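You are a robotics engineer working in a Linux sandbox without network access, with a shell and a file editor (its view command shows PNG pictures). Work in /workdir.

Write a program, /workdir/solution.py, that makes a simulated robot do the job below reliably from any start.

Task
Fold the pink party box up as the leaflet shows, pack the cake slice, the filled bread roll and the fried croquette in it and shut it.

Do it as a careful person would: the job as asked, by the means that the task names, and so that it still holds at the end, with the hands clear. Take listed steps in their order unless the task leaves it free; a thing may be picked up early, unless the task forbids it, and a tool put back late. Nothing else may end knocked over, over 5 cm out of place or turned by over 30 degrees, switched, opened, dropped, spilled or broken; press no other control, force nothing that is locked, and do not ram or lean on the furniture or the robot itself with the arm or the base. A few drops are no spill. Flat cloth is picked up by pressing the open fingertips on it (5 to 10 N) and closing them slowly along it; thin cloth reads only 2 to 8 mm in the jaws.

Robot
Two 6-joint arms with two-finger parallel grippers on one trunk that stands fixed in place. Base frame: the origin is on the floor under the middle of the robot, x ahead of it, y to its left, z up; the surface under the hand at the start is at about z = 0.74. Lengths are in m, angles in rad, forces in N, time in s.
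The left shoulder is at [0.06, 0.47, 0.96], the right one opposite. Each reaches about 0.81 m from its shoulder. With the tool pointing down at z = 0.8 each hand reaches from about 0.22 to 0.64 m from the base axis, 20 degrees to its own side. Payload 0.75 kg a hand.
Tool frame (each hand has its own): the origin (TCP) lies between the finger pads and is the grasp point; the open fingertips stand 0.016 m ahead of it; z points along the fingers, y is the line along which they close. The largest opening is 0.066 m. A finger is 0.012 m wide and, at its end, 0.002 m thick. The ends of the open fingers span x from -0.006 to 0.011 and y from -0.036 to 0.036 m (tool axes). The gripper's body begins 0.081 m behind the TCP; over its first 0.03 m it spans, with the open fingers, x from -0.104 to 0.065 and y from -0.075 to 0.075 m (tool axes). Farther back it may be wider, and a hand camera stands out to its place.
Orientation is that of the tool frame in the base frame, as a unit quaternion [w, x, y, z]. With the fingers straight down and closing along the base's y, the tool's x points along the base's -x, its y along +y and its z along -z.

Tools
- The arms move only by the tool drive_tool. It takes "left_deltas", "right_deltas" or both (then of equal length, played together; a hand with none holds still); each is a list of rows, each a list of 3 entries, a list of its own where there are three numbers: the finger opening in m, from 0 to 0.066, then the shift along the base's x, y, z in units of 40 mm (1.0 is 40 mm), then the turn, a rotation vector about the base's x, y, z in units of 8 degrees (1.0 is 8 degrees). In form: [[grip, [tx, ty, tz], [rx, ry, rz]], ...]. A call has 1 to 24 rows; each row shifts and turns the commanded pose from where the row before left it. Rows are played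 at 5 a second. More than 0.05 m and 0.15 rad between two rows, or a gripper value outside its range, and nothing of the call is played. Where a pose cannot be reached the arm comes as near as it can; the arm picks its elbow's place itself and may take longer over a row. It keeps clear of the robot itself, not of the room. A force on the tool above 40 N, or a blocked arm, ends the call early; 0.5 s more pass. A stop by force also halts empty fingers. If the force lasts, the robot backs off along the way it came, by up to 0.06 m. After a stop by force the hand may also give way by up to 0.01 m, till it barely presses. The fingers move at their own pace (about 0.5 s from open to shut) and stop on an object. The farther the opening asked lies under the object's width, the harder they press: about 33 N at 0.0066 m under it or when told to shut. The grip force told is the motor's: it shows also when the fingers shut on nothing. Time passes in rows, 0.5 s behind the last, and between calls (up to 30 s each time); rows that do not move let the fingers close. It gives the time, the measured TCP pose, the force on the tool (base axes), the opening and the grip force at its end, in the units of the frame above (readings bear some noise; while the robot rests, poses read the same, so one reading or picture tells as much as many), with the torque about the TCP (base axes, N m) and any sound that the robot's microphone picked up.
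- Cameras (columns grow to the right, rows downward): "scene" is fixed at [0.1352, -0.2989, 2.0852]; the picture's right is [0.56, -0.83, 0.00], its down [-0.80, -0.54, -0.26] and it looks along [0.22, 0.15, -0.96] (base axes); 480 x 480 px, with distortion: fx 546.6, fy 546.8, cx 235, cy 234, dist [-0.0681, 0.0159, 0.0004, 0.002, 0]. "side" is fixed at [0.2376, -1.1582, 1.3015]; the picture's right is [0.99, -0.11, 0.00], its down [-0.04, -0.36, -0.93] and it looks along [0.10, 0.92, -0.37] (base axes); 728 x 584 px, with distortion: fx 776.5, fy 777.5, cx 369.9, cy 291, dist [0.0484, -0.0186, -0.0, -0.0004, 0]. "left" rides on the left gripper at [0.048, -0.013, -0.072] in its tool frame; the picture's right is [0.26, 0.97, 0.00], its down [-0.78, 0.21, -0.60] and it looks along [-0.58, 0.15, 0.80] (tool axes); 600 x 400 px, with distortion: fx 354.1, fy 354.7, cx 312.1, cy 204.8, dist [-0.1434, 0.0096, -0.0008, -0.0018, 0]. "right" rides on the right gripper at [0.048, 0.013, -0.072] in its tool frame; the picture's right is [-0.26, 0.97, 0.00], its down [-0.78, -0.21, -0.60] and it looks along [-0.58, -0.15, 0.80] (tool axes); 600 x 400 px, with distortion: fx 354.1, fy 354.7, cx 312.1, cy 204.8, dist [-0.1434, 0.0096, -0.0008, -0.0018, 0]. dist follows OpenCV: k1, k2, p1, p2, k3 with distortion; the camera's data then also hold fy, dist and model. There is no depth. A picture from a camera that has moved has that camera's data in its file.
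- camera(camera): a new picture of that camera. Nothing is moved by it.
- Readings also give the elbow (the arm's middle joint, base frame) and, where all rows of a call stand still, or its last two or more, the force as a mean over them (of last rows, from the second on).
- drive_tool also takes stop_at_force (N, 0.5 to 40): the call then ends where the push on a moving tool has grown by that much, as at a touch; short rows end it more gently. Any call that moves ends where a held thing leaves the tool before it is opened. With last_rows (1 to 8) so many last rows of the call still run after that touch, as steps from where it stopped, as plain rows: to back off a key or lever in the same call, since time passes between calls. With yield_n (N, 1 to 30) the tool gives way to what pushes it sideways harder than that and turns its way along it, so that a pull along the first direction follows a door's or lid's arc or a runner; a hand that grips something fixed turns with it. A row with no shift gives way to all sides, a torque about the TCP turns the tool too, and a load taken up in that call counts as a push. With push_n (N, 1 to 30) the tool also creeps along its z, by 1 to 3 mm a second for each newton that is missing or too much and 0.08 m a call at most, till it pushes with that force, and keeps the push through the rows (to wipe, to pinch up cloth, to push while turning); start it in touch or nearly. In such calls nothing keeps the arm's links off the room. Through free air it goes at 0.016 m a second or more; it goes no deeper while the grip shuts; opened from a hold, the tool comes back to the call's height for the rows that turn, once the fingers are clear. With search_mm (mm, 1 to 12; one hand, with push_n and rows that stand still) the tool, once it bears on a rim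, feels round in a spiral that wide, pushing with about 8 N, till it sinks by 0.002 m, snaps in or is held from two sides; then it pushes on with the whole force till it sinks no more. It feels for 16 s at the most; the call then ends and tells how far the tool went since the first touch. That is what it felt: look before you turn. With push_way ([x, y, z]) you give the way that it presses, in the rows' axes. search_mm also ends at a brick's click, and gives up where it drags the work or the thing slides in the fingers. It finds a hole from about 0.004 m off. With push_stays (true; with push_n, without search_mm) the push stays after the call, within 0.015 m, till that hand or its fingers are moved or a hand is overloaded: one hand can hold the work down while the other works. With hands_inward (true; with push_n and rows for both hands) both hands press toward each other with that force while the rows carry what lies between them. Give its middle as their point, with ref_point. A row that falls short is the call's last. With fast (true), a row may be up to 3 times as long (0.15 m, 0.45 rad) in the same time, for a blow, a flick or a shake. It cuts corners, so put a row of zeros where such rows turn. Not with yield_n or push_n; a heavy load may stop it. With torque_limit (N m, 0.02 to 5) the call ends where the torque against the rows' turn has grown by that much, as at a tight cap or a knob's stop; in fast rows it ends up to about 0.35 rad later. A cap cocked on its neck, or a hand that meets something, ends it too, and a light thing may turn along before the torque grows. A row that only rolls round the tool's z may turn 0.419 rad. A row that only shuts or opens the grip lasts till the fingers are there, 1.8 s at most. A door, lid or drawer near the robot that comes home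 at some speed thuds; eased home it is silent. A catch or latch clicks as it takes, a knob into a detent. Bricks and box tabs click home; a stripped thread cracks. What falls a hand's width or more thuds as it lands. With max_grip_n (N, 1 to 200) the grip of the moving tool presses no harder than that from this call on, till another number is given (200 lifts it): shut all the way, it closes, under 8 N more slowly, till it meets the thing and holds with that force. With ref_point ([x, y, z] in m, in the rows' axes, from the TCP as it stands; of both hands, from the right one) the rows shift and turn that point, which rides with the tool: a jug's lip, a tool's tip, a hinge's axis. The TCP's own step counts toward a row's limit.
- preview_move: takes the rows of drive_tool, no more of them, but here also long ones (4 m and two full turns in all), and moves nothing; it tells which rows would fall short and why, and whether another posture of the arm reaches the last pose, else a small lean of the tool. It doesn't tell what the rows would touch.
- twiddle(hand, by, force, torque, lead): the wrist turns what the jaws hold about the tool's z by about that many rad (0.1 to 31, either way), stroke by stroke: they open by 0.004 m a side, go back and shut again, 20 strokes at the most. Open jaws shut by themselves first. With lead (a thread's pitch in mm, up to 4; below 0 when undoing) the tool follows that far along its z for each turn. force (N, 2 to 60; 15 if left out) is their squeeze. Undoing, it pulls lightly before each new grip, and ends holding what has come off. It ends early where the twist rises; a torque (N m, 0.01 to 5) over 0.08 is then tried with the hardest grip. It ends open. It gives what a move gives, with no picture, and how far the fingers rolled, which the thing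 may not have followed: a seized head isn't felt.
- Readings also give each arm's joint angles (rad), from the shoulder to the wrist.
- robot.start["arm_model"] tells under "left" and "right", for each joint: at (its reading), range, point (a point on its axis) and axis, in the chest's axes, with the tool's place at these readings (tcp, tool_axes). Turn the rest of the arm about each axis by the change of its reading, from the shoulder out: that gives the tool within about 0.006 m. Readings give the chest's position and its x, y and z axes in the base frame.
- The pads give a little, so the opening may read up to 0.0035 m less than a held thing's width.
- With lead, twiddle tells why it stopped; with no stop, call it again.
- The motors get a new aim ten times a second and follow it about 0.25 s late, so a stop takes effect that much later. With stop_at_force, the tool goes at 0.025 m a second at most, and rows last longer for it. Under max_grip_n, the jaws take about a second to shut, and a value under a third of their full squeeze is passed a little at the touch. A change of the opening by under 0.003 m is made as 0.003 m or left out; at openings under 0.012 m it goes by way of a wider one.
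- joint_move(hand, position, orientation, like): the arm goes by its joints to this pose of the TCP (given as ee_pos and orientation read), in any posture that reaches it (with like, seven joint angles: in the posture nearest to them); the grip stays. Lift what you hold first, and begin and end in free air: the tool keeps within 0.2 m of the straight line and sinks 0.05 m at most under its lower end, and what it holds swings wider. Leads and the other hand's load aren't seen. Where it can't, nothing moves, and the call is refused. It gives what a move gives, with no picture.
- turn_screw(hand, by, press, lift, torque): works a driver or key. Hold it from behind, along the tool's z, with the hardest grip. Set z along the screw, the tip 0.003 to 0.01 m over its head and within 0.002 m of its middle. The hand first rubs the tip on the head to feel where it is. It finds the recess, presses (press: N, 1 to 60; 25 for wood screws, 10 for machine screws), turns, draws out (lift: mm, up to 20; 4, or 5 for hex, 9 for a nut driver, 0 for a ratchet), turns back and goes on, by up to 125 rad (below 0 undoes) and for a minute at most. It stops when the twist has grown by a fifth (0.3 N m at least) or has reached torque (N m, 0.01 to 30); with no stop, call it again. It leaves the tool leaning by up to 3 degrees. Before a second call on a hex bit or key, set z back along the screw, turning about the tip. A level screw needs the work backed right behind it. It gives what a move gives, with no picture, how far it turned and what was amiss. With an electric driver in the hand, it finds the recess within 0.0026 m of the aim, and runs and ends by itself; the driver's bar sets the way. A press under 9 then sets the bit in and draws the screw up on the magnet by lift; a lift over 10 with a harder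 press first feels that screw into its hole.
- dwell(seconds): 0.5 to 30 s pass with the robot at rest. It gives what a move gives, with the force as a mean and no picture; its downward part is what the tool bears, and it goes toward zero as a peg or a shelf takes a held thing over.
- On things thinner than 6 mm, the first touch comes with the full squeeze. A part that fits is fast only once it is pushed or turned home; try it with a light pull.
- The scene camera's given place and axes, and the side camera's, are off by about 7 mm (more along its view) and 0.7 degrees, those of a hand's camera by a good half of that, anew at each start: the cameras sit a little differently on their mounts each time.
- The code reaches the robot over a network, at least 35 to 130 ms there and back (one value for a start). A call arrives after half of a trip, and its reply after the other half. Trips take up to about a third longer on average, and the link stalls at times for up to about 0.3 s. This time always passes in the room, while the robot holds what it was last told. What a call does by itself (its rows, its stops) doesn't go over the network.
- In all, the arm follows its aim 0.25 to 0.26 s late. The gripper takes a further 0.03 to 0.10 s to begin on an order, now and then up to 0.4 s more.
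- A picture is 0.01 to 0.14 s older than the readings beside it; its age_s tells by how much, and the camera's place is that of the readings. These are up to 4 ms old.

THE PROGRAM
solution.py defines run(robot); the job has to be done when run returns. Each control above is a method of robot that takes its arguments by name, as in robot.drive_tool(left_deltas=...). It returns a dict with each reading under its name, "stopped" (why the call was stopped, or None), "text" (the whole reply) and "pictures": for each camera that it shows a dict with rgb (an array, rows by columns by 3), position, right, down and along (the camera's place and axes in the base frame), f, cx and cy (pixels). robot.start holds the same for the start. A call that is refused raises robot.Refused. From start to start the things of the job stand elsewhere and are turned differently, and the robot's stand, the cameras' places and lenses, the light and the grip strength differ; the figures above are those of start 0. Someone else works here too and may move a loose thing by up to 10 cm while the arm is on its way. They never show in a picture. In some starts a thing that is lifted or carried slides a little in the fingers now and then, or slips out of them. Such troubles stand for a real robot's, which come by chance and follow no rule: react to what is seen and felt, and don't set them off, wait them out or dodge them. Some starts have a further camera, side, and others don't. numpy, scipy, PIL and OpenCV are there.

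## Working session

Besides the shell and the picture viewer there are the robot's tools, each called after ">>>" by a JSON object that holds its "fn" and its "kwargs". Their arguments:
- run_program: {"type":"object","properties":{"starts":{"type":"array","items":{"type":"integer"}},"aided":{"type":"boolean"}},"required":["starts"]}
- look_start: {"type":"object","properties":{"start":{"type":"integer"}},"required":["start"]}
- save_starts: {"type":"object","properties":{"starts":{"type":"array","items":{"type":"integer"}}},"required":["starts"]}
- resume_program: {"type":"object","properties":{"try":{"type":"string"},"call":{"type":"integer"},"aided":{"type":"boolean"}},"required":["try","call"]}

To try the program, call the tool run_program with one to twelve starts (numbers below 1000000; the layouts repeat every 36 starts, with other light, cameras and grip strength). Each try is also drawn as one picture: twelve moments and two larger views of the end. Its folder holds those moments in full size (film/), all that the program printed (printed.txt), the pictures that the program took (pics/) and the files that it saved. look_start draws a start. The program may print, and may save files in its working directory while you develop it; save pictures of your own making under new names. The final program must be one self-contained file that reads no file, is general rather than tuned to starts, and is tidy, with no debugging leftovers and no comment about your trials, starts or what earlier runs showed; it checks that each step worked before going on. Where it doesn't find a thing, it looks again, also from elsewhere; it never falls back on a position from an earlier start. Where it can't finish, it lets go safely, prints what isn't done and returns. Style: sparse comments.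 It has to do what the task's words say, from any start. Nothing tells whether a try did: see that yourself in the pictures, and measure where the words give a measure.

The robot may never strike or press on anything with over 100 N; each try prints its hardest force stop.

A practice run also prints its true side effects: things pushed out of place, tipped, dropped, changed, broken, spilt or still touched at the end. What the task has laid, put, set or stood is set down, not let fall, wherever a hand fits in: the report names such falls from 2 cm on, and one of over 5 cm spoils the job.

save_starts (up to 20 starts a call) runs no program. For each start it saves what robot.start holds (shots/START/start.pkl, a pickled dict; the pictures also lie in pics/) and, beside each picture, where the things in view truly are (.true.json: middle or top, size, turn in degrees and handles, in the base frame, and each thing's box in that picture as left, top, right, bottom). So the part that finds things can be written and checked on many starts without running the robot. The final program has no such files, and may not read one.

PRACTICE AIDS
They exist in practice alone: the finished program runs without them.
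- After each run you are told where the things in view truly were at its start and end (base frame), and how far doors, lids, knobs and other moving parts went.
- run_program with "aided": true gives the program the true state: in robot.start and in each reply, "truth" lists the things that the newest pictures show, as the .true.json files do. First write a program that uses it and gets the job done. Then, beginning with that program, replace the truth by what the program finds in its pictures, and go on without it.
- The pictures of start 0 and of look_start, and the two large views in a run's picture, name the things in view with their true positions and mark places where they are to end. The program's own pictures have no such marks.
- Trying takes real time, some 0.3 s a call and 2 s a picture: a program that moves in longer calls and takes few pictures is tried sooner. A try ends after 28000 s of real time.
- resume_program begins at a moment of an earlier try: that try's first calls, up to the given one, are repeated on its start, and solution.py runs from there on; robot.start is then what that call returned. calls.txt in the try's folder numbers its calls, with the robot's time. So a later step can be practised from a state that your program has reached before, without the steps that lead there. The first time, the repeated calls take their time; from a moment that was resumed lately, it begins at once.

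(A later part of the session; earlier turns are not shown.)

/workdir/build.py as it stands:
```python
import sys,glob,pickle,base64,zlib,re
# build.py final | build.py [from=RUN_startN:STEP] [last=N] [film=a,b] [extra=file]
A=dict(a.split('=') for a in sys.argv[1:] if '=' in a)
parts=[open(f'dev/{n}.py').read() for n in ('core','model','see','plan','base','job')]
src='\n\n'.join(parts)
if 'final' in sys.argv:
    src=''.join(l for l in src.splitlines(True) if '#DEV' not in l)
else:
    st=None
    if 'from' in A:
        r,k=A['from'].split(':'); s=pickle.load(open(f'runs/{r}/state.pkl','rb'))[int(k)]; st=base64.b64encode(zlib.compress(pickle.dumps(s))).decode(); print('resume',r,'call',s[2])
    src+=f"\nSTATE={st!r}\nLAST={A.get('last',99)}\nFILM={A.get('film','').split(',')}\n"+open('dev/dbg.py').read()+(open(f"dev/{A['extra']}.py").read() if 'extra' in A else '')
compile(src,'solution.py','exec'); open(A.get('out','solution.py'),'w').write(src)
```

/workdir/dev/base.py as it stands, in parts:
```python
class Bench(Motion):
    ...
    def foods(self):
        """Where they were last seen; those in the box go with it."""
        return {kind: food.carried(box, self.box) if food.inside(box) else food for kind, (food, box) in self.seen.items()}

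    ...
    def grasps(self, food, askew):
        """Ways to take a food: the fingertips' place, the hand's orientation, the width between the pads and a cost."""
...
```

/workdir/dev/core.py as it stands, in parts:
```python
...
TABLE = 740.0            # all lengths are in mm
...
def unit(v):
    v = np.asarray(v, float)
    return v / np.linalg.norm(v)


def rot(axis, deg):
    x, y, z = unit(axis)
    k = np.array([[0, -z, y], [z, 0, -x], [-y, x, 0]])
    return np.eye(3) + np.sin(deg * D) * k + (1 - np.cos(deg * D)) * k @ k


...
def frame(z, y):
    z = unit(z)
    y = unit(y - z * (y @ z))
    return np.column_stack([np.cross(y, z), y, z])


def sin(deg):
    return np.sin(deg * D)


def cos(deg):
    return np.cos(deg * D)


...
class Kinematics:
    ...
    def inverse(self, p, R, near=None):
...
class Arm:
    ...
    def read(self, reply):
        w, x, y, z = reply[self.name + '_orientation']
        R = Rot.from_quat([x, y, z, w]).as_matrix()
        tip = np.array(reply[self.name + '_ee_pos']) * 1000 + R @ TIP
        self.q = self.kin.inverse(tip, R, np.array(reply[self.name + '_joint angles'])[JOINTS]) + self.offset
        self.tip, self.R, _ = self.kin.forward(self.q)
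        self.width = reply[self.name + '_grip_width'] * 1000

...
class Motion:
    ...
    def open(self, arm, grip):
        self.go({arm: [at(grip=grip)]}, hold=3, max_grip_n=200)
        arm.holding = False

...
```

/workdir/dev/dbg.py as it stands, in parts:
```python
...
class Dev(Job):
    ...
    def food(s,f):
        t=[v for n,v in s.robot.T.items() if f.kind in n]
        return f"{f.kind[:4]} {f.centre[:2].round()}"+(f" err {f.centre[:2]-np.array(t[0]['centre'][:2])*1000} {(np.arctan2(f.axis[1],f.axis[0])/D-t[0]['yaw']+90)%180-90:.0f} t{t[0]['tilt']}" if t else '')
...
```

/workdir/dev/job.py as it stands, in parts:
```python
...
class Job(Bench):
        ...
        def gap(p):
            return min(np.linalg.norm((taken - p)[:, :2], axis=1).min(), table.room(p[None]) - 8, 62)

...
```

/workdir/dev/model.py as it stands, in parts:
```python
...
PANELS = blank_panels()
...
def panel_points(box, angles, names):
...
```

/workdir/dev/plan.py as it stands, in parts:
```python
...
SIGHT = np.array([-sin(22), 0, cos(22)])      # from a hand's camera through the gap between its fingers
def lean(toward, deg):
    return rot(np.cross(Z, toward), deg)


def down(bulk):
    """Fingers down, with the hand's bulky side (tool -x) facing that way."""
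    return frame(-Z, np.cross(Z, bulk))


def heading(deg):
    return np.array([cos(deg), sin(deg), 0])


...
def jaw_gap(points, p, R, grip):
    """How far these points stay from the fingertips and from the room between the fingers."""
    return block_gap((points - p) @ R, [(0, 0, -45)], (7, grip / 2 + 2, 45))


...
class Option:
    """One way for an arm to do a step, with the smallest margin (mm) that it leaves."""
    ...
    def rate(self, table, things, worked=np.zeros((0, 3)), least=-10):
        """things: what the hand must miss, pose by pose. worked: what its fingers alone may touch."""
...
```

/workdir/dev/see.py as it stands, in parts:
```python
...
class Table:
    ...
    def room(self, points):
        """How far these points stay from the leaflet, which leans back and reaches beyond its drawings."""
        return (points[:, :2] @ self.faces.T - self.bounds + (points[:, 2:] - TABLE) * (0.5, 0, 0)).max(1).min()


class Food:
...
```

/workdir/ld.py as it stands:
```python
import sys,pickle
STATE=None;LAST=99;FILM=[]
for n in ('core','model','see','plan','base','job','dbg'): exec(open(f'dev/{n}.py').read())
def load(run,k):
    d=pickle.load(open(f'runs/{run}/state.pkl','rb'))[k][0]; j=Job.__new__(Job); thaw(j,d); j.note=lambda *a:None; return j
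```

```bash
cd /workdir && cat > /tmp/k.py <<'E'
exec(open('ld.py').read())
j=load('107_start134',1); k=j.right.kin
print(k.upper,k.fore,k.hand,k.shoulder,k.range/D)
import glob,re
for d in sorted(glob.glob('runs/*_start*')):
    try: L=open(d+'/log.txt').read().split('\n')
    except OSError: continue
    prev={}
    for l in L:
        if l.startswith('table'):
            for n,x,y in re.findall(r'(cake|brea|croq) \[\s*(-?\d+)\.\s+(-?\d+)\.\]',l):
                p=np.array([float(x),float(y)])
                if n in prev and 25<np.linalg.norm(p-prev[n])<115: print(d[5:],n,prev[n],p,round(np.linalg.norm(p-prev[n])),round(np.linalg.norm(p-(60,-470))))
                prev[n]=p
        m=re.match(r'carried (\w+) \[\s*(-?\d+)\.\s+(-?\d+)\.\]',l)
        if m: prev[m[1]]=np.array([float(m[2]),float(m[3])])
E
python3 /tmp/k.py; sed -n '/^class Table/,/^class /p' dev/see.py | head -70
```

```text
305.8534452969263 300.011349785304 [  2.8   0.  216.1] [  59.9 -469.8  960. ] [[-175.  175.]
 [-104.   70.]
 [   2.  178.]
 [-175.  175.]
 [-105.  126.]
 [-175.  175.]]
065_start20 croq [420. -46.] [337. -50.] 83 503
065_start7 croq [ 499. -281.] [ 452. -324.] 64 418
071_start20 cake [446. -11.] [457.  18.] 31 629
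071_start20 brea [358.  -3.] [411. -10.] 53 579
071_start3 croq [ 439. -282.] [ 440. -342.] 60 401
071_start3 croq [358.  17.] [394.  58.] 55 625
071_start3 brea [361.  -8.] [352.  24.] 33 574
071_start7 croq [ 501. -281.] [ 454. -287.] 47 434
071_start7 cake [425.  11.] [407.  -8.] 26 578
071_start7 croq [331.  18.] [363.  74.] 64 623
071_start7 cake [407.  -8.] [400.  33.] 42 607
071_start7 brea [324. -10.] [313.  32.] 43 562
071_start7 cake [400.  33.] [412. -76.] 110 528
071_start7 brea [313.  32.] [323. -76.] 108 474
071_start7 croq [345.  88.] [358. -22.] 111 538
071_start7 croq [358. -22.] [369. -50.] 30 521
071_start7 cake [412. -76.] [ 420. -100.] 25 516
071_start7 brea [323. -76.] [ 334. -102.] 28 459
072_start3 croq [ 438. -205.] [ 450. -124.] 82 521
072_start7 croq [ 500. -279.] [ 593. -257.] 96 574
075_start11 croq [ 285. -161.] [ 245. -129.] 51 388
076_start18 croq [ 598. -202.] [ 661. -166.] 73 674
077_start21 cake [ 351. -212.] [ 297. -216.] 54 347
080_start18 cake [ 294. -187.] [ 343. -208.] 53 386
082_start109 brea [ 308. -154.] [ 259. -112.] 65 410
092_start114 cake [605. -96.] [ 640. -161.] 74 657
092_start118 cake [ 327. -278.] [ 303. -229.] 55 342
092_start123 croq [ 305. -231.] [ 327. -327.] 98 303
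093_start117 brea [ 307. -173.] [ 312. -262.] 89 327
094_start126 croq [ 599. -200.] [ 642. -155.] 62 662
094_start127 cake [ 443. -145.] [ 385. -167.] 62 444
094_start132 cake [ 414. -182.] [ 336. -218.] 86 374
094_start134 croq [ 498. -358.] [ 512. -427.] 70 454
094_start135 cake [509. -92.] [ 526. -140.] 51 571
096_start133 brea [ 490. -129.] [397. -97.] 98 503
107_start133 brea [ 491. -129.] [409. -71.] 100 530
107_start137 cake [381. -85.] [ 461. -101.] 82 545
107_start138 cake [ 464. -288.] [ 392. -261.] 77 392
class Table:
    """The table's near and right edges and the leaflet that stands on it, from a scene picture."""

    def __init__(self, picture, blank):
        grid, pixels, seen = picture.plan(0, (550, 0), (400, 700), 4)
        x, y, top = grid[:, 0, 0], grid[0, :, 1], picture.bare(pixels)
        self.near = x[(top[:, (y > -300) & (y < 400)].mean(1) < 0.25) & (x < 400)].max(initial=x[0])
        self.right = y[(top[(x > self.near + 20) & (x < 650)].mean(0) < 0.2) & (y < -250)].max(initial=y[0])
        prints = seen & (sample(picture.pink, pixels) > 0.15) & ~grown(sample(blank, pixels) > 0, 5)
        prints &= (grid[..., 0] > self.near + 200) & (grid[..., 1] > self.right + 40)
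        prints = cv2.erode(prints.astype(np.uint8), square(3)) > 0
        if prints.sum() < 100:
            raise Trouble('the leaflet is not in view')
        hull = ConvexHull(grid[max(blobs(prints, grown(prints, 11)), key=np.sum)][:, :2])
        nx, ny, _ = hull.equations[np.argmax(-hull.equations[:, 0] * np.ptp(hull.points[hull.simplices, 1], axis=1))]
        self.faces = np.array([(nx, ny), (-ny, nx), (ny, -nx)])
        self.bounds = (hull.points @ self.faces.T).max(0) + (24, 45, 30)

    def widen(self, picture):
        """Follow the top to the right in a further picture, since it may run out of the scene camera's view."""
        grid, pixels, _ = picture.plan(0, (480, self.right - 80), (160, 80), 4)
        top = picture.bare(pixels) & (np.abs(sample(picture.pink, pixels)) < 0.15)
        self.right = grid[0, top.mean(0) < 0.2, 1].max(initial=self.right - 160)

    def room(self, points):
        """How far these points stay from the leaflet, which leans back and reaches beyond its drawings."""
        return (points[:, :2] @ self.faces.T - self.bounds + (points[:, 2:] - TABLE) * (0.5, 0, 0)).max(1).min()


class Food:
```

```bash
cd /workdir && python3 build.py last=2
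```

```text
(no output)
```

>>> {"fn": "run_program", "kwargs": {"starts": [150,151,143], "aided": true}}

```text
start 150: the program ran to its end; ended at 222 s after 104 calls; force stops 0; side effects: none; picture: runs/110_start150/film.png
truly, at the start (base frame, m): pink party box middle [0.425, 0.331, 0.741], turned -1.0 degrees; cake slice middle [0.605, -0.09, 0.754], turned -89.0 degrees; pink party box inside top [0.425, 0.332, 0.743], turned -1.0 degrees; filled bread roll middle [0.52, 0.044, 0.754], turned 4.0 degrees; fried croquette middle [0.521, -0.044, 0.75], turned 136.0 degrees; pink party box left front ear middle [0.313, 0.24, 0.741], turned to -0.0 degrees (shut 90.0, open 0.0); pink party box wall top middle [0.422, 0.202, 0.741], turned to -0.0 degrees (shut 90.0, open 0.0); pink party box front wall middle [0.423, 0.235, 0.741], turned to -0.0 degrees (shut 90.0, open 0.0); pink party box inner wall middle [0.422, 0.17, 0.741], turned to -0.0 degrees (shut 90.0, open 0.0); pink party box left side middle [0.314, 0.333, 0.741], turned to -0.0 degrees (shut 90.0, open 0.0); pink party box right front ear middle [0.534, 0.236, 0.741], turned to -0.0 degrees (shut 90.0, open 0.0); pink party box right side middle [0.536, 0.328, 0.741], turned to -0.0 degrees (shut 90.0, open 0.0); pink party box left back ear middle [0.316, 0.425, 0.741], turned to 0.0 degrees (shut 90.0, open 0.0); pink party box back wall middle [0.427, 0.426, 0.741], turned to -0.0 degrees (shut 90.0, open 0.0); pink party box right back ear middle [0.537, 0.421, 0.741], turned to 0.0 degrees (shut 90.0, open 0.0); pink party box left lid wing middle [0.33, 0.522, 0.741], turned to 0.0 degrees (shut 90.0, open 0.0)
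truly, at the end (base frame, m): pink party box middle [0.425, 0.331, 0.741], turned -1.0 degrees; cake slice middle [0.503, -0.269, 0.754], turned -74.0 degrees; pink party box inside top [0.425, 0.332, 0.743], turned -1.0 degrees; filled bread roll middle [0.328, -0.273, 0.754], turned 122.0 degrees; fried croquette middle [0.423, -0.287, 0.75], turned 177.0 degrees; pink party box left lid wing middle [0.33, 0.522, 0.741], turned to 0.0 degrees (shut 90.0, open 0.0); pink party box lid flap middle [0.43, 0.603, 0.741], turned to -0.0 degrees (shut 90.0, open 0.0); pink party box lid middle [0.429, 0.517, 0.741], turned to -0.0 degrees (shut 90.0, open 0.0); pink party box left back ear middle [0.316, 0.425, 0.741], turned to 0.0 degrees (shut 90.0, open 0.0); pink party box back wall middle [0.427, 0.426, 0.741], turned to -0.0 degrees (shut 90.0, open 0.0); pink party box right lid wing middle [0.527, 0.518, 0.741], turned to 0.0 degrees (shut 90.0, open 0.0); pink party box left side middle [0.314, 0.333, 0.741], turned to -0.0 degrees (shut 90.0, open 0.0); pink party box right back ear middle [0.537, 0.421, 0.741], turned to 0.0 degrees (shut 90.0, open 0.0); pink party box right side middle [0.536, 0.328, 0.741], turned to -0.0 degrees (shut 90.0, open 0.0)
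truly, parts that move: pink party box left front ear turns from 90 (shut) to 0 (open) degrees: -0 at the start, -0 to -0 on the way, -0 at the end; pink party box wall top turns from 90 (shut) to 0 (open) degrees: -0 at the start, -0 to -0 on the way, -0 at the end; pink party box front wall turns from 90 (shut) to 0 (open) degrees: -0 at the start, -0 to -0 on the way, -0 at the end; pink party box inner wall turns from 90 (shut) to 0 (open) degrees: -0 at the start, -0 to -0 on the way, -0 at the end; pink party box left side turns from 90 (shut) to 0 (open) degrees: -0 at the start, -0 to -0 on the way, -0 at the end; pink party box right front ear turns from 90 (shut) to 0 (open) degrees: -0 at the start, -0 to -0 on the way, -0 at the end; pink party box right side turns from 90 (shut) to 0 (open) degrees: -0 at the start, -0 to -0 on the way, -0 at the end; pink party box left back ear turns from 90 (shut) to 0 (open) degrees: 0 at the start, 0 to 0 on the way, 0 at the end
1 trying again: the croquette has moved
1 trying again: a finger has come down on the croquette
1 DONE at call 104 cpu 12

start 151: the program ran to its end; ended at 222 s after 94 calls; force stops 0; side effects: none; picture: runs/110_start151/film.png
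truly, at the start (base frame, m): pink party box middle [0.395, 0.074, 0.741], turned -41.0 degrees; cake slice middle [0.608, -0.083, 0.754], turned 167.0 degrees; pink party box inside top [0.396, 0.076, 0.743], turned -41.0 degrees; filled bread roll middle [0.376, -0.224, 0.754], turned 155.0 degrees; fried croquette middle [0.498, -0.189, 0.75], turned -14.0 degrees; pink party box left side middle [0.312, 0.147, 0.741], turned to -0.0 degrees (shut 90.0, open 0.0); pink party box front wall middle [0.333, 0.002, 0.741], turned to -0.0 degrees (shut 90.0, open 0.0); pink party box left front ear middle [0.251, 0.077, 0.741], turned to -0.0 degrees (shut 90.0, open 0.0); pink party box wall top middle [0.311, -0.022, 0.741], turned to -0.0 degrees (shut 90.0, open 0.0); pink party box left back ear middle [0.372, 0.217, 0.741], turned to 0.0 degrees (shut 90.0, open 0.0); pink party box back wall middle [0.458, 0.147, 0.741], turned to -0.0 degrees (shut 90.0, open 0.0); pink party box inner wall middle [0.291, -0.047, 0.741], turned to -0.0 degrees (shut 90.0, open 0.0); pink party box right front ear middle [0.418, -0.068, 0.741], turned to -0.0 degrees (shut 90.0, open 0.0); pink party box right side middle [0.479, 0.002, 0.741], turned to -0.0 degrees (shut 90.0, open 0.0); pink party box right back ear middle [0.539, 0.072, 0.741], turned to 0.0 degrees (shut 90.0, open 0.0); pink party box lid middle [0.517, 0.215, 0.741], turned to -0.0 degrees (shut 90.0, open 0.0)
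truly, at the end (base frame, m): pink party box middle [0.395, 0.074, 0.741], turned -41.0 degrees; cake slice middle [0.494, -0.364, 0.754], turned 66.0 degrees; pink party box inside top [0.396, 0.076, 0.743], turned -41.0 degrees; filled bread roll middle [0.372, -0.28, 0.754], turned 161.0 degrees; fried croquette middle [0.493, -0.281, 0.75], turned 0.0 degrees; pink party box left lid wing middle [0.445, 0.282, 0.741], turned to 0.0 degrees (shut 90.0, open 0.0); pink party box right front ear middle [0.418, -0.068, 0.741], turned to -0.0 degrees (shut 90.0, open 0.0); pink party box left back ear middle [0.372, 0.217, 0.741], turned to 0.0 degrees (shut 90.0, open 0.0); pink party box left side middle [0.312, 0.147, 0.741], turned to -0.0 degrees (shut 90.0, open 0.0); pink party box right side middle [0.479, 0.002, 0.741], turned to -0.0 degrees (shut 90.0, open 0.0); pink party box lid middle [0.517, 0.215, 0.741], turned to -0.0 degrees (shut 90.0, open 0.0); pink party box back wall middle [0.458, 0.147, 0.741], turned to -0.0 degrees (shut 90.0, open 0.0); pink party box lid flap middle [0.573, 0.28, 0.741], turned to -0.0 degrees (shut 90.0, open 0.0); pink party box inner wall middle [0.291, -0.047, 0.741], turned to -0.0 degrees (shut 90.0, open 0.0); pink party box wall top middle [0.311, -0.022, 0.741], turned to -0.0 degrees (shut 90.0, open 0.0); pink party box front wall middle [0.333, 0.002, 0.741], turned to -0.0 degrees (shut 90.0, open 0.0)
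truly, parts that move: pink party box left side turns from 90 (shut) to 0 (open) degrees: -0 at the start, -0 to -0 on the way, -0 at the end; pink party box front wall turns from 90 (shut) to 0 (open) degrees: -0 at the start, -0 to -0 on the way, -0 at the end; pink party box left front ear turns from 90 (shut) to 0 (open) degrees: -0 at the start, -0 to -0 on the way, -0 at the end; pink party box wall top turns from 90 (shut) to 0 (open) degrees: -0 at the start, -0 to -0 on the way, -0 at the end; pink party box left back ear turns from 90 (shut) to 0 (open) degrees: 0 at the start, 0 to 0 on the way, 0 at the end; pink party box back wall turns from 90 (shut) to 0 (open) degrees: -0 at the start, -0 to -0 on the way, -0 at the end; pink party box inner wall turns from 90 (shut) to 0 (open) degrees: -0 at the start, -0 to -0 on the way, -0 at the end; pink party box right front ear turns from 90 (shut) to 0 (open) degrees: -0 at the start, -0 to -0 on the way, -0 at the end
1 DONE at call 94 cpu 17

start 143: the program ran to its end; ended at 166 s after 65 calls; force stops 0; side effects: none; picture: runs/110_start143/film.png
truly, at the start (base frame, m): pink party box middle [0.44, 0.063, 0.741], turned 15.0 degrees; cake slice middle [0.307, -0.374, 0.754], turned -177.0 degrees; pink party box inside top [0.439, 0.065, 0.743], turned 15.0 degrees; filled bread roll middle [0.394, -0.287, 0.754], turned -2.0 degrees; fried croquette middle [0.474, -0.214, 0.75], turned -74.0 degrees; pink party box left side middle [0.333, 0.035, 0.741], turned to -0.0 degrees (shut 90.0, open 0.0); pink party box left back ear middle [0.309, 0.124, 0.741], turned to 0.0 degrees (shut 90.0, open 0.0); pink party box left front ear middle [0.357, -0.055, 0.741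], turned to -0.0 degrees (shut 90.0, open 0.0); pink party box back wall middle [0.415, 0.156, 0.741], turned to -0.0 degrees (shut 90.0, open 0.0); pink party box front wall middle [0.465, -0.029, 0.741], turned to -0.0 degrees (shut 90.0, open 0.0); pink party box left lid wing middle [0.296, 0.221, 0.741], turned to 0.0 degrees (shut 90.0, open 0.0); pink party box wall top middle [0.473, -0.061, 0.741], turned to -0.0 degrees (shut 90.0, open 0.0); pink party box inner wall middle [0.481, -0.092, 0.741], turned to -0.0 degrees (shut 90.0, open 0.0); pink party box lid middle [0.392, 0.243, 0.741], turned to -0.0 degrees (shut 90.0, open 0.0); pink party box right side middle [0.547, 0.092, 0.741], turned to -0.0 degrees (shut 90.0, open 0.0); pink party box right back ear middle [0.523, 0.181, 0.741], turned to 0.0 degrees (shut 90.0, open 0.0)
truly, at the end (base frame, m): pink party box middle [0.44, 0.063, 0.741], turned 15.0 degrees; cake slice middle [0.307, -0.374, 0.754], turned -177.0 degrees; pink party box inside top [0.439, 0.065, 0.743], turned 15.0 degrees; filled bread roll middle [0.394, -0.287, 0.754], turned -2.0 degrees; fried croquette middle [0.49, -0.274, 0.75], turned 2.0 degrees; pink party box inner wall middle [0.481, -0.092, 0.741], turned to -0.0 degrees (shut 90.0, open 0.0); pink party box wall top middle [0.473, -0.061, 0.741], turned to -0.0 degrees (shut 90.0, open 0.0); pink party box lid flap middle [0.37, 0.326, 0.741], turned to -0.0 degrees (shut 90.0, open 0.0); pink party box front wall middle [0.465, -0.029, 0.741], turned to -0.0 degrees (shut 90.0, open 0.0); pink party box left front ear middle [0.357, -0.055, 0.741], turned to -0.0 degrees (shut 90.0, open 0.0); pink party box lid middle [0.392, 0.243, 0.741], turned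 to -0.0 degrees (shut 90.0, open 0.0); pink party box left lid wing middle [0.296, 0.221, 0.741], turned to 0.0 degrees (shut 90.0, open 0.0); party box leaflet middle [0.715, -0.06, 0.873], turned -75.0 degrees; pink party box right front ear middle [0.571, 0.002, 0.741], turned to -0.0 degrees (shut 90.0, open 0.0); pink party box right lid wing middle [0.486, 0.271, 0.741], turned to 0.0 degrees (shut 90.0, open 0.0); pink party box back wall middle [0.415, 0.156, 0.741], turned to -0.0 degrees (shut 90.0, open 0.0)
truly, parts that move: pink party box left side turns from 90 (shut) to 0 (open) degrees: -0 at the start, -0 to -0 on the way, -0 at the end; pink party box left back ear turns from 90 (shut) to 0 (open) degrees: 0 at the start, 0 to 0 on the way, 0 at the end; pink party box left front ear turns from 90 (shut) to 0 (open) degrees: -0 at the start, -0 to -0 on the way, -0 at the end; pink party box back wall turns from 90 (shut) to 0 (open) degrees: -0 at the start, -0 to -0 on the way, -0 at the end; pink party box front wall turns from 90 (shut) to 0 (open) degrees: -0 at the start, -0 to -0 on the way, -0 at the end; pink party box left lid wing turns from 90 (shut) to 0 (open) degrees: 0 at the start, 0 to 0 on the way, 0 at the end; pink party box wall top turns from 90 (shut) to 0 (open) degrees: -0 at the start, -0 to -0 on the way, -0 at the end; pink party box inner wall turns from 90 (shut) to 0 (open) degrees: -0 at the start, -0 to -0 on the way, -0 at the end
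1 DONE at call 65 cpu 9
```

```bash
cd /workdir && cat > /tmp/r.py <<'E'
exec(open('ld.py').read())
import collections
for run,c,yaw in (('110_start150',(645,-26),-93),('110_start151',(603,8),168),('110_start143',(307,-374),-177)):
    j=load(run,1); print(run,j.table.near,j.table.right,{k:f.centre[:2].round() for k,f in j.foods.items()},'room',j.table.room(np.array([[*c,TABLE]])))
    f=Food('cake slice',np.array(c,float),heading(yaw)); j.seen['cake slice']=(f,j.box)
    things=j.things(j.box,['cake slice'])
    for arm in j.arms:
        O=[]
        for p,R,w,cost in j.grasps(f,True):
            o=Option(arm,[(p,R,66)],cost).rate(j.table,[things],least=-200); O.append((round(o.margin),o.why,w,np.round(R[:2,2],1).tolist(),np.round(R[:2,0],1).tolist()))
        print(arm.name,*sorted(O,reverse=True)[:5],sep='\n   ')
E
python3 /tmp/r.py; cat runs/109_start143/printed.txt; grep -n "stopped" runs/109_start143/calls.txt | head
```

```text
110_start150 242.0 -400.0 {'cake slice': array([608., -86.]), 'bread roll': array([525.,  45.]), 'croquette': array([524., -41.])} room 68.48400381132387
trying again: no way is found to move the cake slice
trying again: the right hand is held upTraceback (most recent call last):
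  File "/tmp/r.py", line 10, in <module>
    o=Option(arm,[(p,R,66)],cost).rate(j.table,[things],least=-200); O.append((round(o.margin),o.why,w,np.round(R[:2,2],1).tolist(),np.round(R[:2,0],1).tolist()))
                                                                               ~~~~~^^^^^^^^^^
OverflowError: cannot convert float infinity to integer
```

View /workdir/runs/109_start151/film.png

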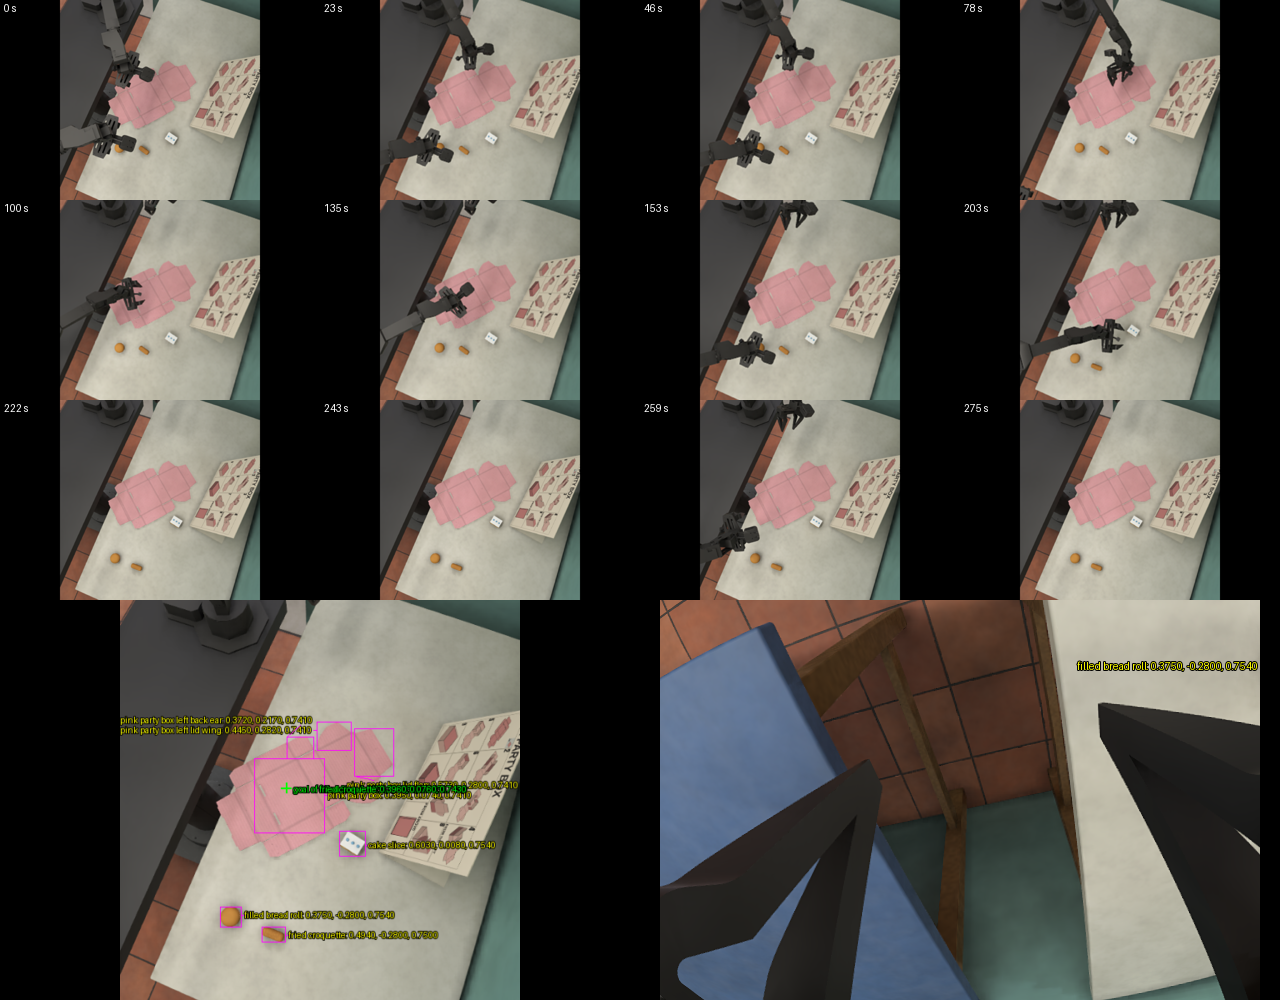

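```bash
cd /workdir && sed -i 's/least=-200/least=-2000/' /tmp/r.py && python3 /tmp/r.py; sed -n '/^class Pose/,$p' dev/model.py | head -60
```

```text
110_start150 242.0 -400.0 {'cake slice': array([608., -86.]), 'bread roll': array([525.,  45.]), 'croquette': array([524., -41.])} room 68.48400381132387
left
   (-43, 'reach', 53, [0.3, -0.7], [0.3, -0.6])
   (-46, 'reach', 53, [0.3, -0.7], [-0.3, 0.6])
   (-55, 'reach', 53, [0.3, -0.6], [0.3, -0.7])
   (-58, 'reach', 53, [0.3, -0.6], [-0.3, 0.7])
   (-63, 'reach', 54, [0.7, -0.0], [0.7, -0.0])
right
   (-19, 'j7', 53, [0.4, 0.6], [0.4, 0.6])
   (-23, 'j7', 53, [0.4, 0.6], [-0.4, -0.6])
   (-31, 'j7', 53, [0.3, 0.6], [-0.4, -0.7])
   (-32, 'j7', 53, [0.3, 0.6], [0.4, 0.7])
   (-37, 'reach', 54, [0.7, -0.0], [0.7, -0.0])
110_start151 238.0 -500.0 {'cake slice': array([612., -80.]), 'bread roll': array([ 381., -222.]), 'croquette': array([ 503., -187.])} room 47.26990367696919
left
   (4, 'j7', 53, [0.6, -0.5], [-0.5, 0.4])
   (-1, 'j7', 53, [0.5, -0.4], [-0.6, 0.5])
   (-8, 'j7', 42, [0.7, -0.1], [0.7, -0.1])
   (-10, 'j7', 42, [0.7, -0.1], [-0.7, 0.1])
   (-15, 'j5', 53, [0.6, -0.5], [0.5, -0.4])
right
   (-13, 'j7', 53, [0.7, 0.2], [0.7, 0.2])
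   (-15, 'j7', 53, [0.7, 0.2], [-0.7, -0.2])
   (-26, 'j7', 53, [0.6, 0.2], [0.7, 0.2])
   (-29, 'reach', 53, [0.5, 0.2], [0.8, 0.2])
   (-31, 'j7', 54, [0.1, 0.6], [0.2, 0.7])
110_start143 182.0 -612.0 {'cake slice': array([ 298., -376.]), 'bread roll': array([ 386., -289.]), 'croquette': array([ 466., -217.])} room 356.2896908483284
left
   (-143, 'reach', 54, [0.0, -0.7], [0.0, -0.7])
   (-146, 'reach', 54, [0.0, -0.7], [-0.0, 0.7])
   (-157, 'reach', 54, [0.0, -0.6], [0.0, -0.8])
   (-160, 'reach', 54, [0.0, -0.6], [-0.0, 0.8])
   (-175, 'reach', 54, [0.0, -0.5], [0.0, -0.8])
right
   (46, 'j7', 53, [-0.3, -0.2], [-0.8, -0.5])
   (34, 'things', 53, [-0.4, 0.2], [-0.8, 0.4])
   (34, 'things', 42, [-0.4, -0.0], [-0.9, -0.0])
   (33, 'things', 54, [0.0, -0.4], [-0.0, 0.9])
   (33, 'things', 54, [0.0, -0.4], [0.0, -0.9])
class Pose:
    """Where the blank lies; called with a point in the blank's axes, it gives that point in the base frame."""

    def __init__(self, x, y, yaw):
        self.c, self.yaw, self.R = np.array([x, y, TABLE]), yaw, rot(Z, yaw)
        self.x, self.y = self.R[:, 0], self.R[:, 1]

    def __call__(self, x, y, z=0):
        return self.c + self.R @ np.array([x, y, z], float)

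    def carried(self, other, p):
        """Where a point that goes with the blank in this pose lies in the other."""
        return other.c + (p - self.c) @ self.R @ other.R.T

    def near(self, other, shift, turned):
        return np.linalg.norm(other.c - self.c) < shift and abs(wrap(other.yaw - self.yaw)) < turned

    def towards(self, other, share):
        return centred(self(*MIDDLE) * (1 - share) + other(*MIDDLE) * share, self.yaw + wrap(other.yaw - self.yaw) * share)


def centred(middle, yaw):
    return Pose(*(middle - rot(Z, yaw) @ MIDDLE)[:2], yaw)


def panel_points(box, angles, names):
    clouds = [np.zeros((0, 3))]
    for name, (R, t) in panel_frames(angles).items():
        if name in names:
            outline = np.array(PANELS[name][3])
            edge = np.vstack([np.linspace(a, b, int(np.linalg.norm(b - a) / 8) + 2)
                              for a, b in zip(outline, np.roll(outline, 1, 0))])
            points = np.vstack([edge, (edge[::2] + outline.mean(0)) / 2])
            clouds.append((np.c_[points, np.full(len(points), 1.5)] @ R.T + t) @ box.R.T + box.c)
    return np.vstack(clouds)


def on_panel(box, name, angles, x, y, z=0):
    """A point of the flat blank, on the outside of the card unless z is given, at these fold angles."""
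    R, t = panel_frames(angles)[name]
    return box(*(R @ (x, y, z) + t))
```

```bash
cd /workdir && cat > /tmp/r2.py <<'E'
exec(open('ld.py').read())
j=load('110_start150',1); a=j.right; print(a.offset/D, a.limits/D)
u=heading(37)
for h in (10,20):
  for t in (30,40,46,52,58):
    o=[]
    for d in range(660,760,2):
        p=np.r_[(a.kin.shoulder+u*d)[:2],TABLE+h]; R=lean(-u,t)@down(u)
        q=a.kin.inverse(p,R); o.append((d,q[1]/D))
    print(h,t,R[:,2].round(2),[max([d for d,q in o if q<lim] or [0]) for lim in (66.5,67.5,68.3,70,72)])
E
python3 /tmp/r2.py; python3 - <<'E'
import pickle,glob,numpy as np
m=[]
for f in sorted(glob.glob('/workdir/runs/*/moves.pkl'))[-90:]:
    try: M=pickle.load(open(f,'rb'))
    except Exception: continue
    for x in M: m.append((round(x['aim'][1]*57.3,1),round(x['q'][1]*57.3,1),x['by'],f.split('/')[3]))
m.sort(reverse=True); print(m[:12]); m.sort(key=lambda t:-t[1]); print(m[:8])
E
```

```text
[-0.6  0.1 -0.1  0.4  1.   2.3] [[-175.  -103.9    2.  -174.6 -104.  -172.7]
 [ 174.4   70.   177.9  175.   126.   175. ]]
10 30 [ 0.4  0.3 -0.9] [690, 694, 696, 700, 702]
10 40 [ 0.5  0.4 -0.8] [714, 718, 720, 724, 728]
10 46 [ 0.6  0.4 -0.7] [726, 728, 730, 736, 742]
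10 52 [ 0.6  0.5 -0.6] [732, 736, 738, 744, 750]
10 58 [ 0.7  0.5 -0.5] [734, 738, 742, 748, 756]
20 30 [ 0.4  0.3 -0.9] [694, 696, 698, 702, 704]
20 40 [ 0.5  0.4 -0.8] [718, 722, 724, 728, 732]
20 46 [ 0.6  0.4 -0.7] [730, 732, 734, 740, 744]
20 52 [ 0.6  0.5 -0.6] [736, 740, 744, 748, 754]
20 58 [ 0.7  0.5 -0.5] [740, 744, 748, 754, 758]
[(np.float64(66.3), np.float64(66.4), 'trial', '078_start23'), (np.float64(66.0), np.float64(67.2), 'carry', '075_start11'), (np.float64(65.4), np.float64(65.7), 'press', '094_start135'), (np.float64(65.3), np.float64(65.3), 'press', '094_start135'), (np.float64(65.1), np.float64(65.0), 'carry', '075_start11'), (np.float64(65.1), np.float64(64.9), 'open', '075_start11'), (np.float64(64.8), np.float64(64.9), 'open', '080_start30'), (np.float64(64.8), np.float64(64.5), 'carry', '080_start30'), (np.float64(64.6), np.float64(66.6), 'carry', '092_start121'), (np.float64(64.5), np.float64(64.4), 'carry', '092_start121'), (np.float64(64.5), np.float64(64.3), 'open', '092_start121'), (np.float64(64.1), np.float64(64.7), 'trial', '078_start23')]
[(np.float64(66.0), np.float64(67.2), 'carry', '075_start11'), (np.float64(64.6), np.float64(66.6), 'carry', '092_start121'), (np.float64(66.3), np.float64(66.4), 'trial', '078_start23'), (np.float64(65.4), np.float64(65.7), 'press', '094_start135'), (np.float64(65.3), np.float64(65.3), 'press', '094_start135'), (np.float64(63.3), np.float64(65.3), 'carry', '092_start112'), (np.float64(65.1), np.float64(65.0), 'carry', '075_start11'), (np.float64(65.1), np.float64(64.9), 'open', '075_start11')]
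```

```bash
cd /workdir && cat > /tmp/mc.py <<'E'
exec(open('ld.py').read())
import glob,collections
J={}
for d in sorted(glob.glob('runs/*_start*'))[::-1]:
    n=int(d.split('start')[1])%36
    if n in J: continue
    try: J[n]=load(d[5:],1)
    except Exception as e: pass
print(len(J))
rng=np.random.default_rng(0)
def grasps(food,tilts,cants,shorts,more):
    ways = {'cake slice': [90,0,62,118]+[76,104,14,-14]*more,'croquette':[90,60,120,0]+[75,105,45,135]*more,'bread roll':range(0,180,30-15*more)}[food.kind]
    for a in ways:
        for flip in (0,180):
            closing=rot(Z,a+flip)@food.axis
            for tilt in tilts:
                R=rot(closing,tilt)@frame(-Z,closing)
                if R[2]@SIGHT>-0.45: continue
                p = food.centre + Z * food.height / 2 + R[:, 2] * (food.height / 4 - 3 * sin(abs(tilt))) / cos(tilt)
                for c in cants:
                    for s in shorts:
                        yield p-unit(R[:,2]*[1,1,0]+1e-9)*s, rot(np.cross(Z,closing),c)@R
T=(0,12,-12,24,-24,33,-33,40,-40,46,-46)
V={'now':(T,(0,),(0,),0,1),'left':(T,(0,),(0,),0,2),'short':(T,(0,),(0,10),0,2),'cant':(T,(0,10,-10),(0,10),0,2),'more':(T,(0,10,-10),(0,10),1,2),'cantR':(T,(0,10,-10),(0,10),0,1)}
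res=collections.Counter(); N=0; bad=[]
for n,j in sorted(J.items()):
    card=panel_points(j.box,j.angles,PANELS)
    for k,f0 in j.foods.items():
        for _ in range(25):
            c=f0.centre+heading(rng.uniform(0,360))*rng.uniform(50,100)
            f=Food(k,c,heading(rng.uniform(0,360)))
            if f.gap(card)<5 or any(f.gap(g.points)<8 for g in j.foods.values() if g.kind!=k) or j.table.room(f.points)<0 or c[0]<j.table.near+25: continue
            N+=1; things=j.things(j.box,[k]); ok={}
            for name,(tl,cs,sh,more,arms) in V.items():
                ok[name]=ok.get('now') or any(Option(a,[(p,R,66)],margin=jaw_gap(things,p,R,66)).rate(j.table,[things],least=-2).margin>-2 for a in j.arms[::-1][:arms] for p,R in grasps(f,tl,cs,sh,more))
                res[name]+=not ok[name]
            if not ok['more']: bad.append((n,k[:4],c[:2].round().tolist(),round(np.linalg.norm(c[:2]-(60,-470))),round(np.linalg.norm(c[:2]-(60,470))),round(j.table.room(c[None]))))
print(N,res); print(*bad,sep='\n')
E
time python3 /tmp/mc.py
```

```text
36
1997 Counter({'now': 44, 'left': 26, 'cantR': 26, 'short': 20, 'cant': 14, 'more': 13})
(6, 'cake', [693.0, -66.0], 751, 830, 110)
(6, 'cake', [663.0, -37.0], 743, 788, 80)
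(6, 'cake', [694.0, -88.0], 740, 844, 131)
(7, 'cake', [638.0, -5.0], 742, 748, 50)
(7, 'cake', [657.0, -43.0], 734, 787, 84)
(7, 'cake', [657.0, -39.0], 736, 785, 80)
(9, 'croq', [687.0, -82.0], 737, 835, 215)
(9, 'croq', [662.0, 13.0], 772, 756, 125)
(9, 'croq', [710.0, -51.0], 773, 833, 181)
(9, 'croq', [704.0, -74.0], 756, 843, 205)
(9, 'croq', [669.0, -36.0], 748, 792, 172)
(9, 'croq', [685.0, -67.0], 744, 824, 200)
(9, 'croq', [668.0, -19.0], 757, 781, 156)
real	0m35.090s
user	0m31.441s
sys	0m3.265s
```

View /workdir/runs/109_start143/film.png

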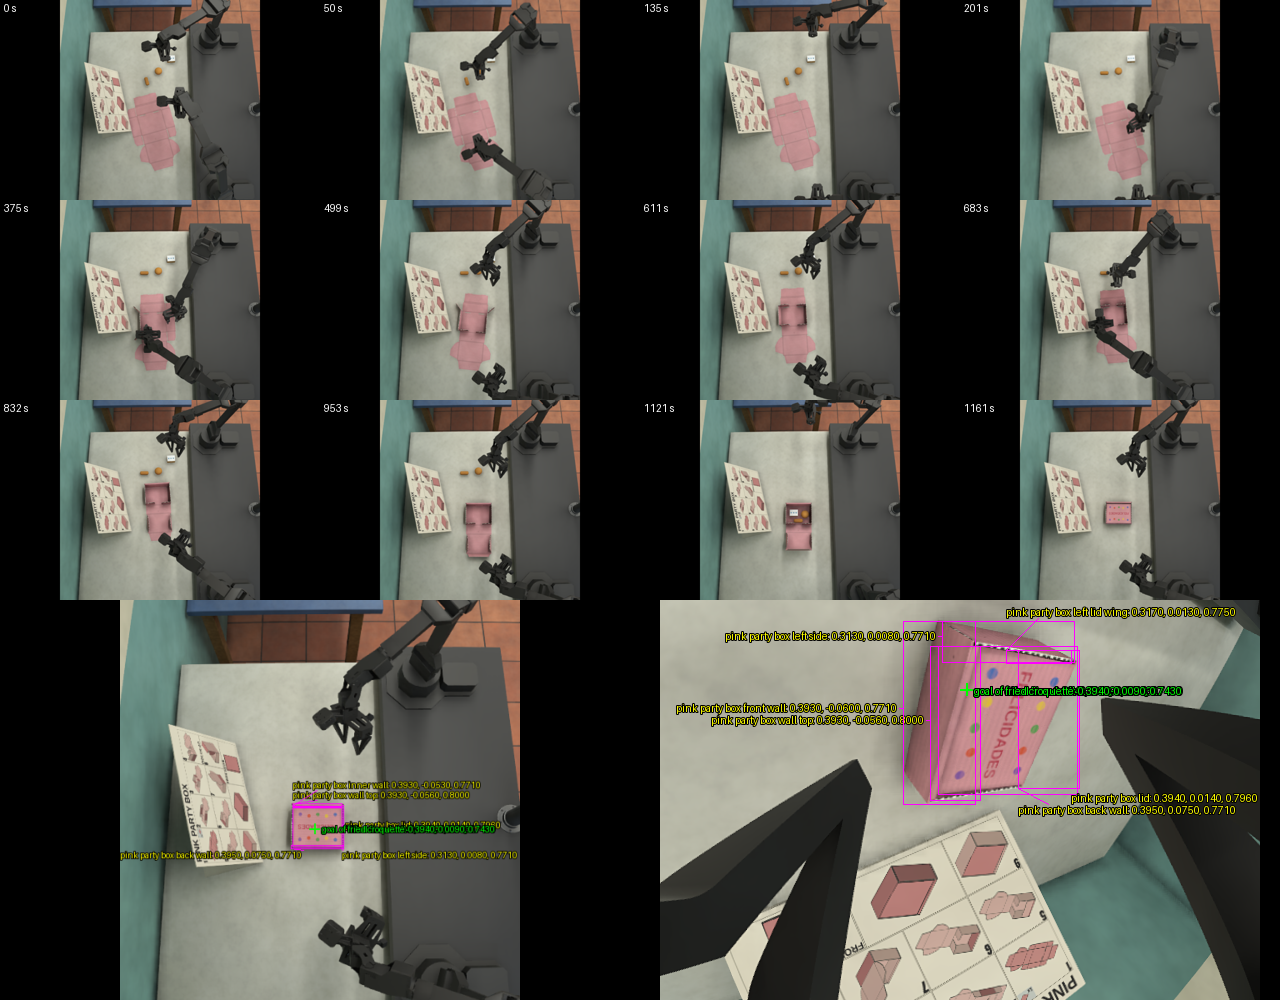

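```bash
cd /workdir && ls runs/109_start143/pics | grep png | tail -42 | tr '\n' ' '; sed -n '1,3p;455,492p' runs/109_start143/calls.txt | cut -c1-160; cat mont.py
```

```text
407_right.png 411_left.png 420_scene.png 421_left.png 422_right.png 425_left.png 426_right.png 430_left.png 443_scene.png 444_left.png 445_right.png 448_right.png 457_scene.png 458_left.png 459_right.png 462_left.png 463_right.png 467_left.png 478_scene.png 479_left.png 480_right.png 483_right.png 485_right.png 490_left.png 495_right.png 498_right.png 501_right.png 506_left.png 511_right.png 514_right.png 516_right.png 522_left.png 527_right.png 532_scene.png 533_left.png 534_right.png 536_scene.png 538_right.png 542_right.png 556_scene.png 557_left.png 558_right.png 1 4.2 s drive_tool
2 4.3 s camera
3 9.2 s drive_tool
455 1040.1 s drive_tool
456 1044.8 s drive_tool
457 1044.9 s camera
458 1049.7 s drive_tool
459 1049.7 s camera
460 1051.1 s drive_tool
461 1052.1 s drive_tool
462 1056.0 s drive_tool
463 1061.2 s drive_tool
464 1061.2 s camera
465 1062.3 s drive_tool
466 1064.9 s drive_tool
467 1066.5 s drive_tool
468 1068.8 s drive_tool
469 1068.8 s camera
470 1075.3 s drive_tool
471 1080.3 s drive_tool
472 1080.4 s camera
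473 1082.3 s drive_tool
474 1082.4 s camera
475 1083.8 s drive_tool
476 1084.7 s drive_tool
477 1088.5 s drive_tool
478 1091.9 s drive_tool
479 1095.1 s drive_tool
480 1095.1 s camera
481 1096.4 s drive_tool
482 1099.0 s drive_tool
483 1100.6 s drive_tool
484 1102.8 s drive_tool
485 1102.9 s camera
486 1108.3 s drive_tool
487 1112.3 s drive_tool
488 1115.6 s drive_tool
489 1115.7 s camera
490 1115.7 s camera
491 1115.8 s camera
492 1120.7 s drive_tool
import sys,glob,cv2,numpy as np,os
# usage: mont.py run cols scale name[:x0,y0,x1,y1] ...
run=sorted(glob.glob('runs/*'))[-1] if sys.argv[1]=='last' else (glob.glob(f'runs/{sys.argv[1]}_*') or glob.glob(f'runs/{sys.argv[1]}'))[0]
if os.path.exists("v/a.png"): os.remove("v/a.png")
cols=int(sys.argv[2]); W=int(sys.argv[3]); ims=[]
for a in sys.argv[4:]:
    n,_,c=a.partition(':')
    for f in sorted(glob.glob(f'{run}/pics/{n}.png') or glob.glob(f'{run}/{n}.png')):
        im=cv2.imread(f)
        if c: x0,y0,x1,y1=map(int,c.split(',')); im=im[y0:y1,x0:x1]
        im=cv2.resize(im,(W,int(W*im.shape[0]/im.shape[1])),interpolation=cv2.INTER_CUBIC if W>im.shape[1] else cv2.INTER_AREA)
        cv2.putText(im,os.path.basename(f)[:-4],(4,16),0,0.55,(0,255,255),2); ims.append(im)
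rows=[]
for i in range(0,len(ims),cols):
    r=ims[i:i+cols]; H=max(x.shape[0] for x in r)
    r=[np.pad(x,((0,H-x.shape[0]),(0,0),(0,0))) for x in r]+[np.zeros((H,W,3),np.uint8)]*(cols-len(r))
    rows.append(np.hstack(r))
cv2.imwrite('v/a.png',np.vstack(rows))
```

```bash
cd /workdir && python3 mont.py 109_start143 4 330 511_right 514_right 516_right 522_left 527_right 532_scene 536_scene 538_right; ls runs/109_start143/pics | grep png | head -40 | tr '\n' ' '
```

```text
000_left.png 000_right.png 000_scene.png 000_side.png 002_scene.png 004_scene.png 005_left.png 006_right.png 010_left.png 015_left.png 018_left.png 023_left.png 029_left.png 034_left.png 037_left.png 041_right.png 047_right.png 051_right.png 053_right.png 057_right.png 060_right.png 064_right.png 066_scene.png 067_right.png 069_scene.png 073_right.png 075_right.png 086_right.png 090_left.png 091_right.png 099_scene.png 100_left.png 101_right.png 105_right.png 110_right.png 113_right.png 116_right.png 118_right.png 122_right.png 127_right.png 
```

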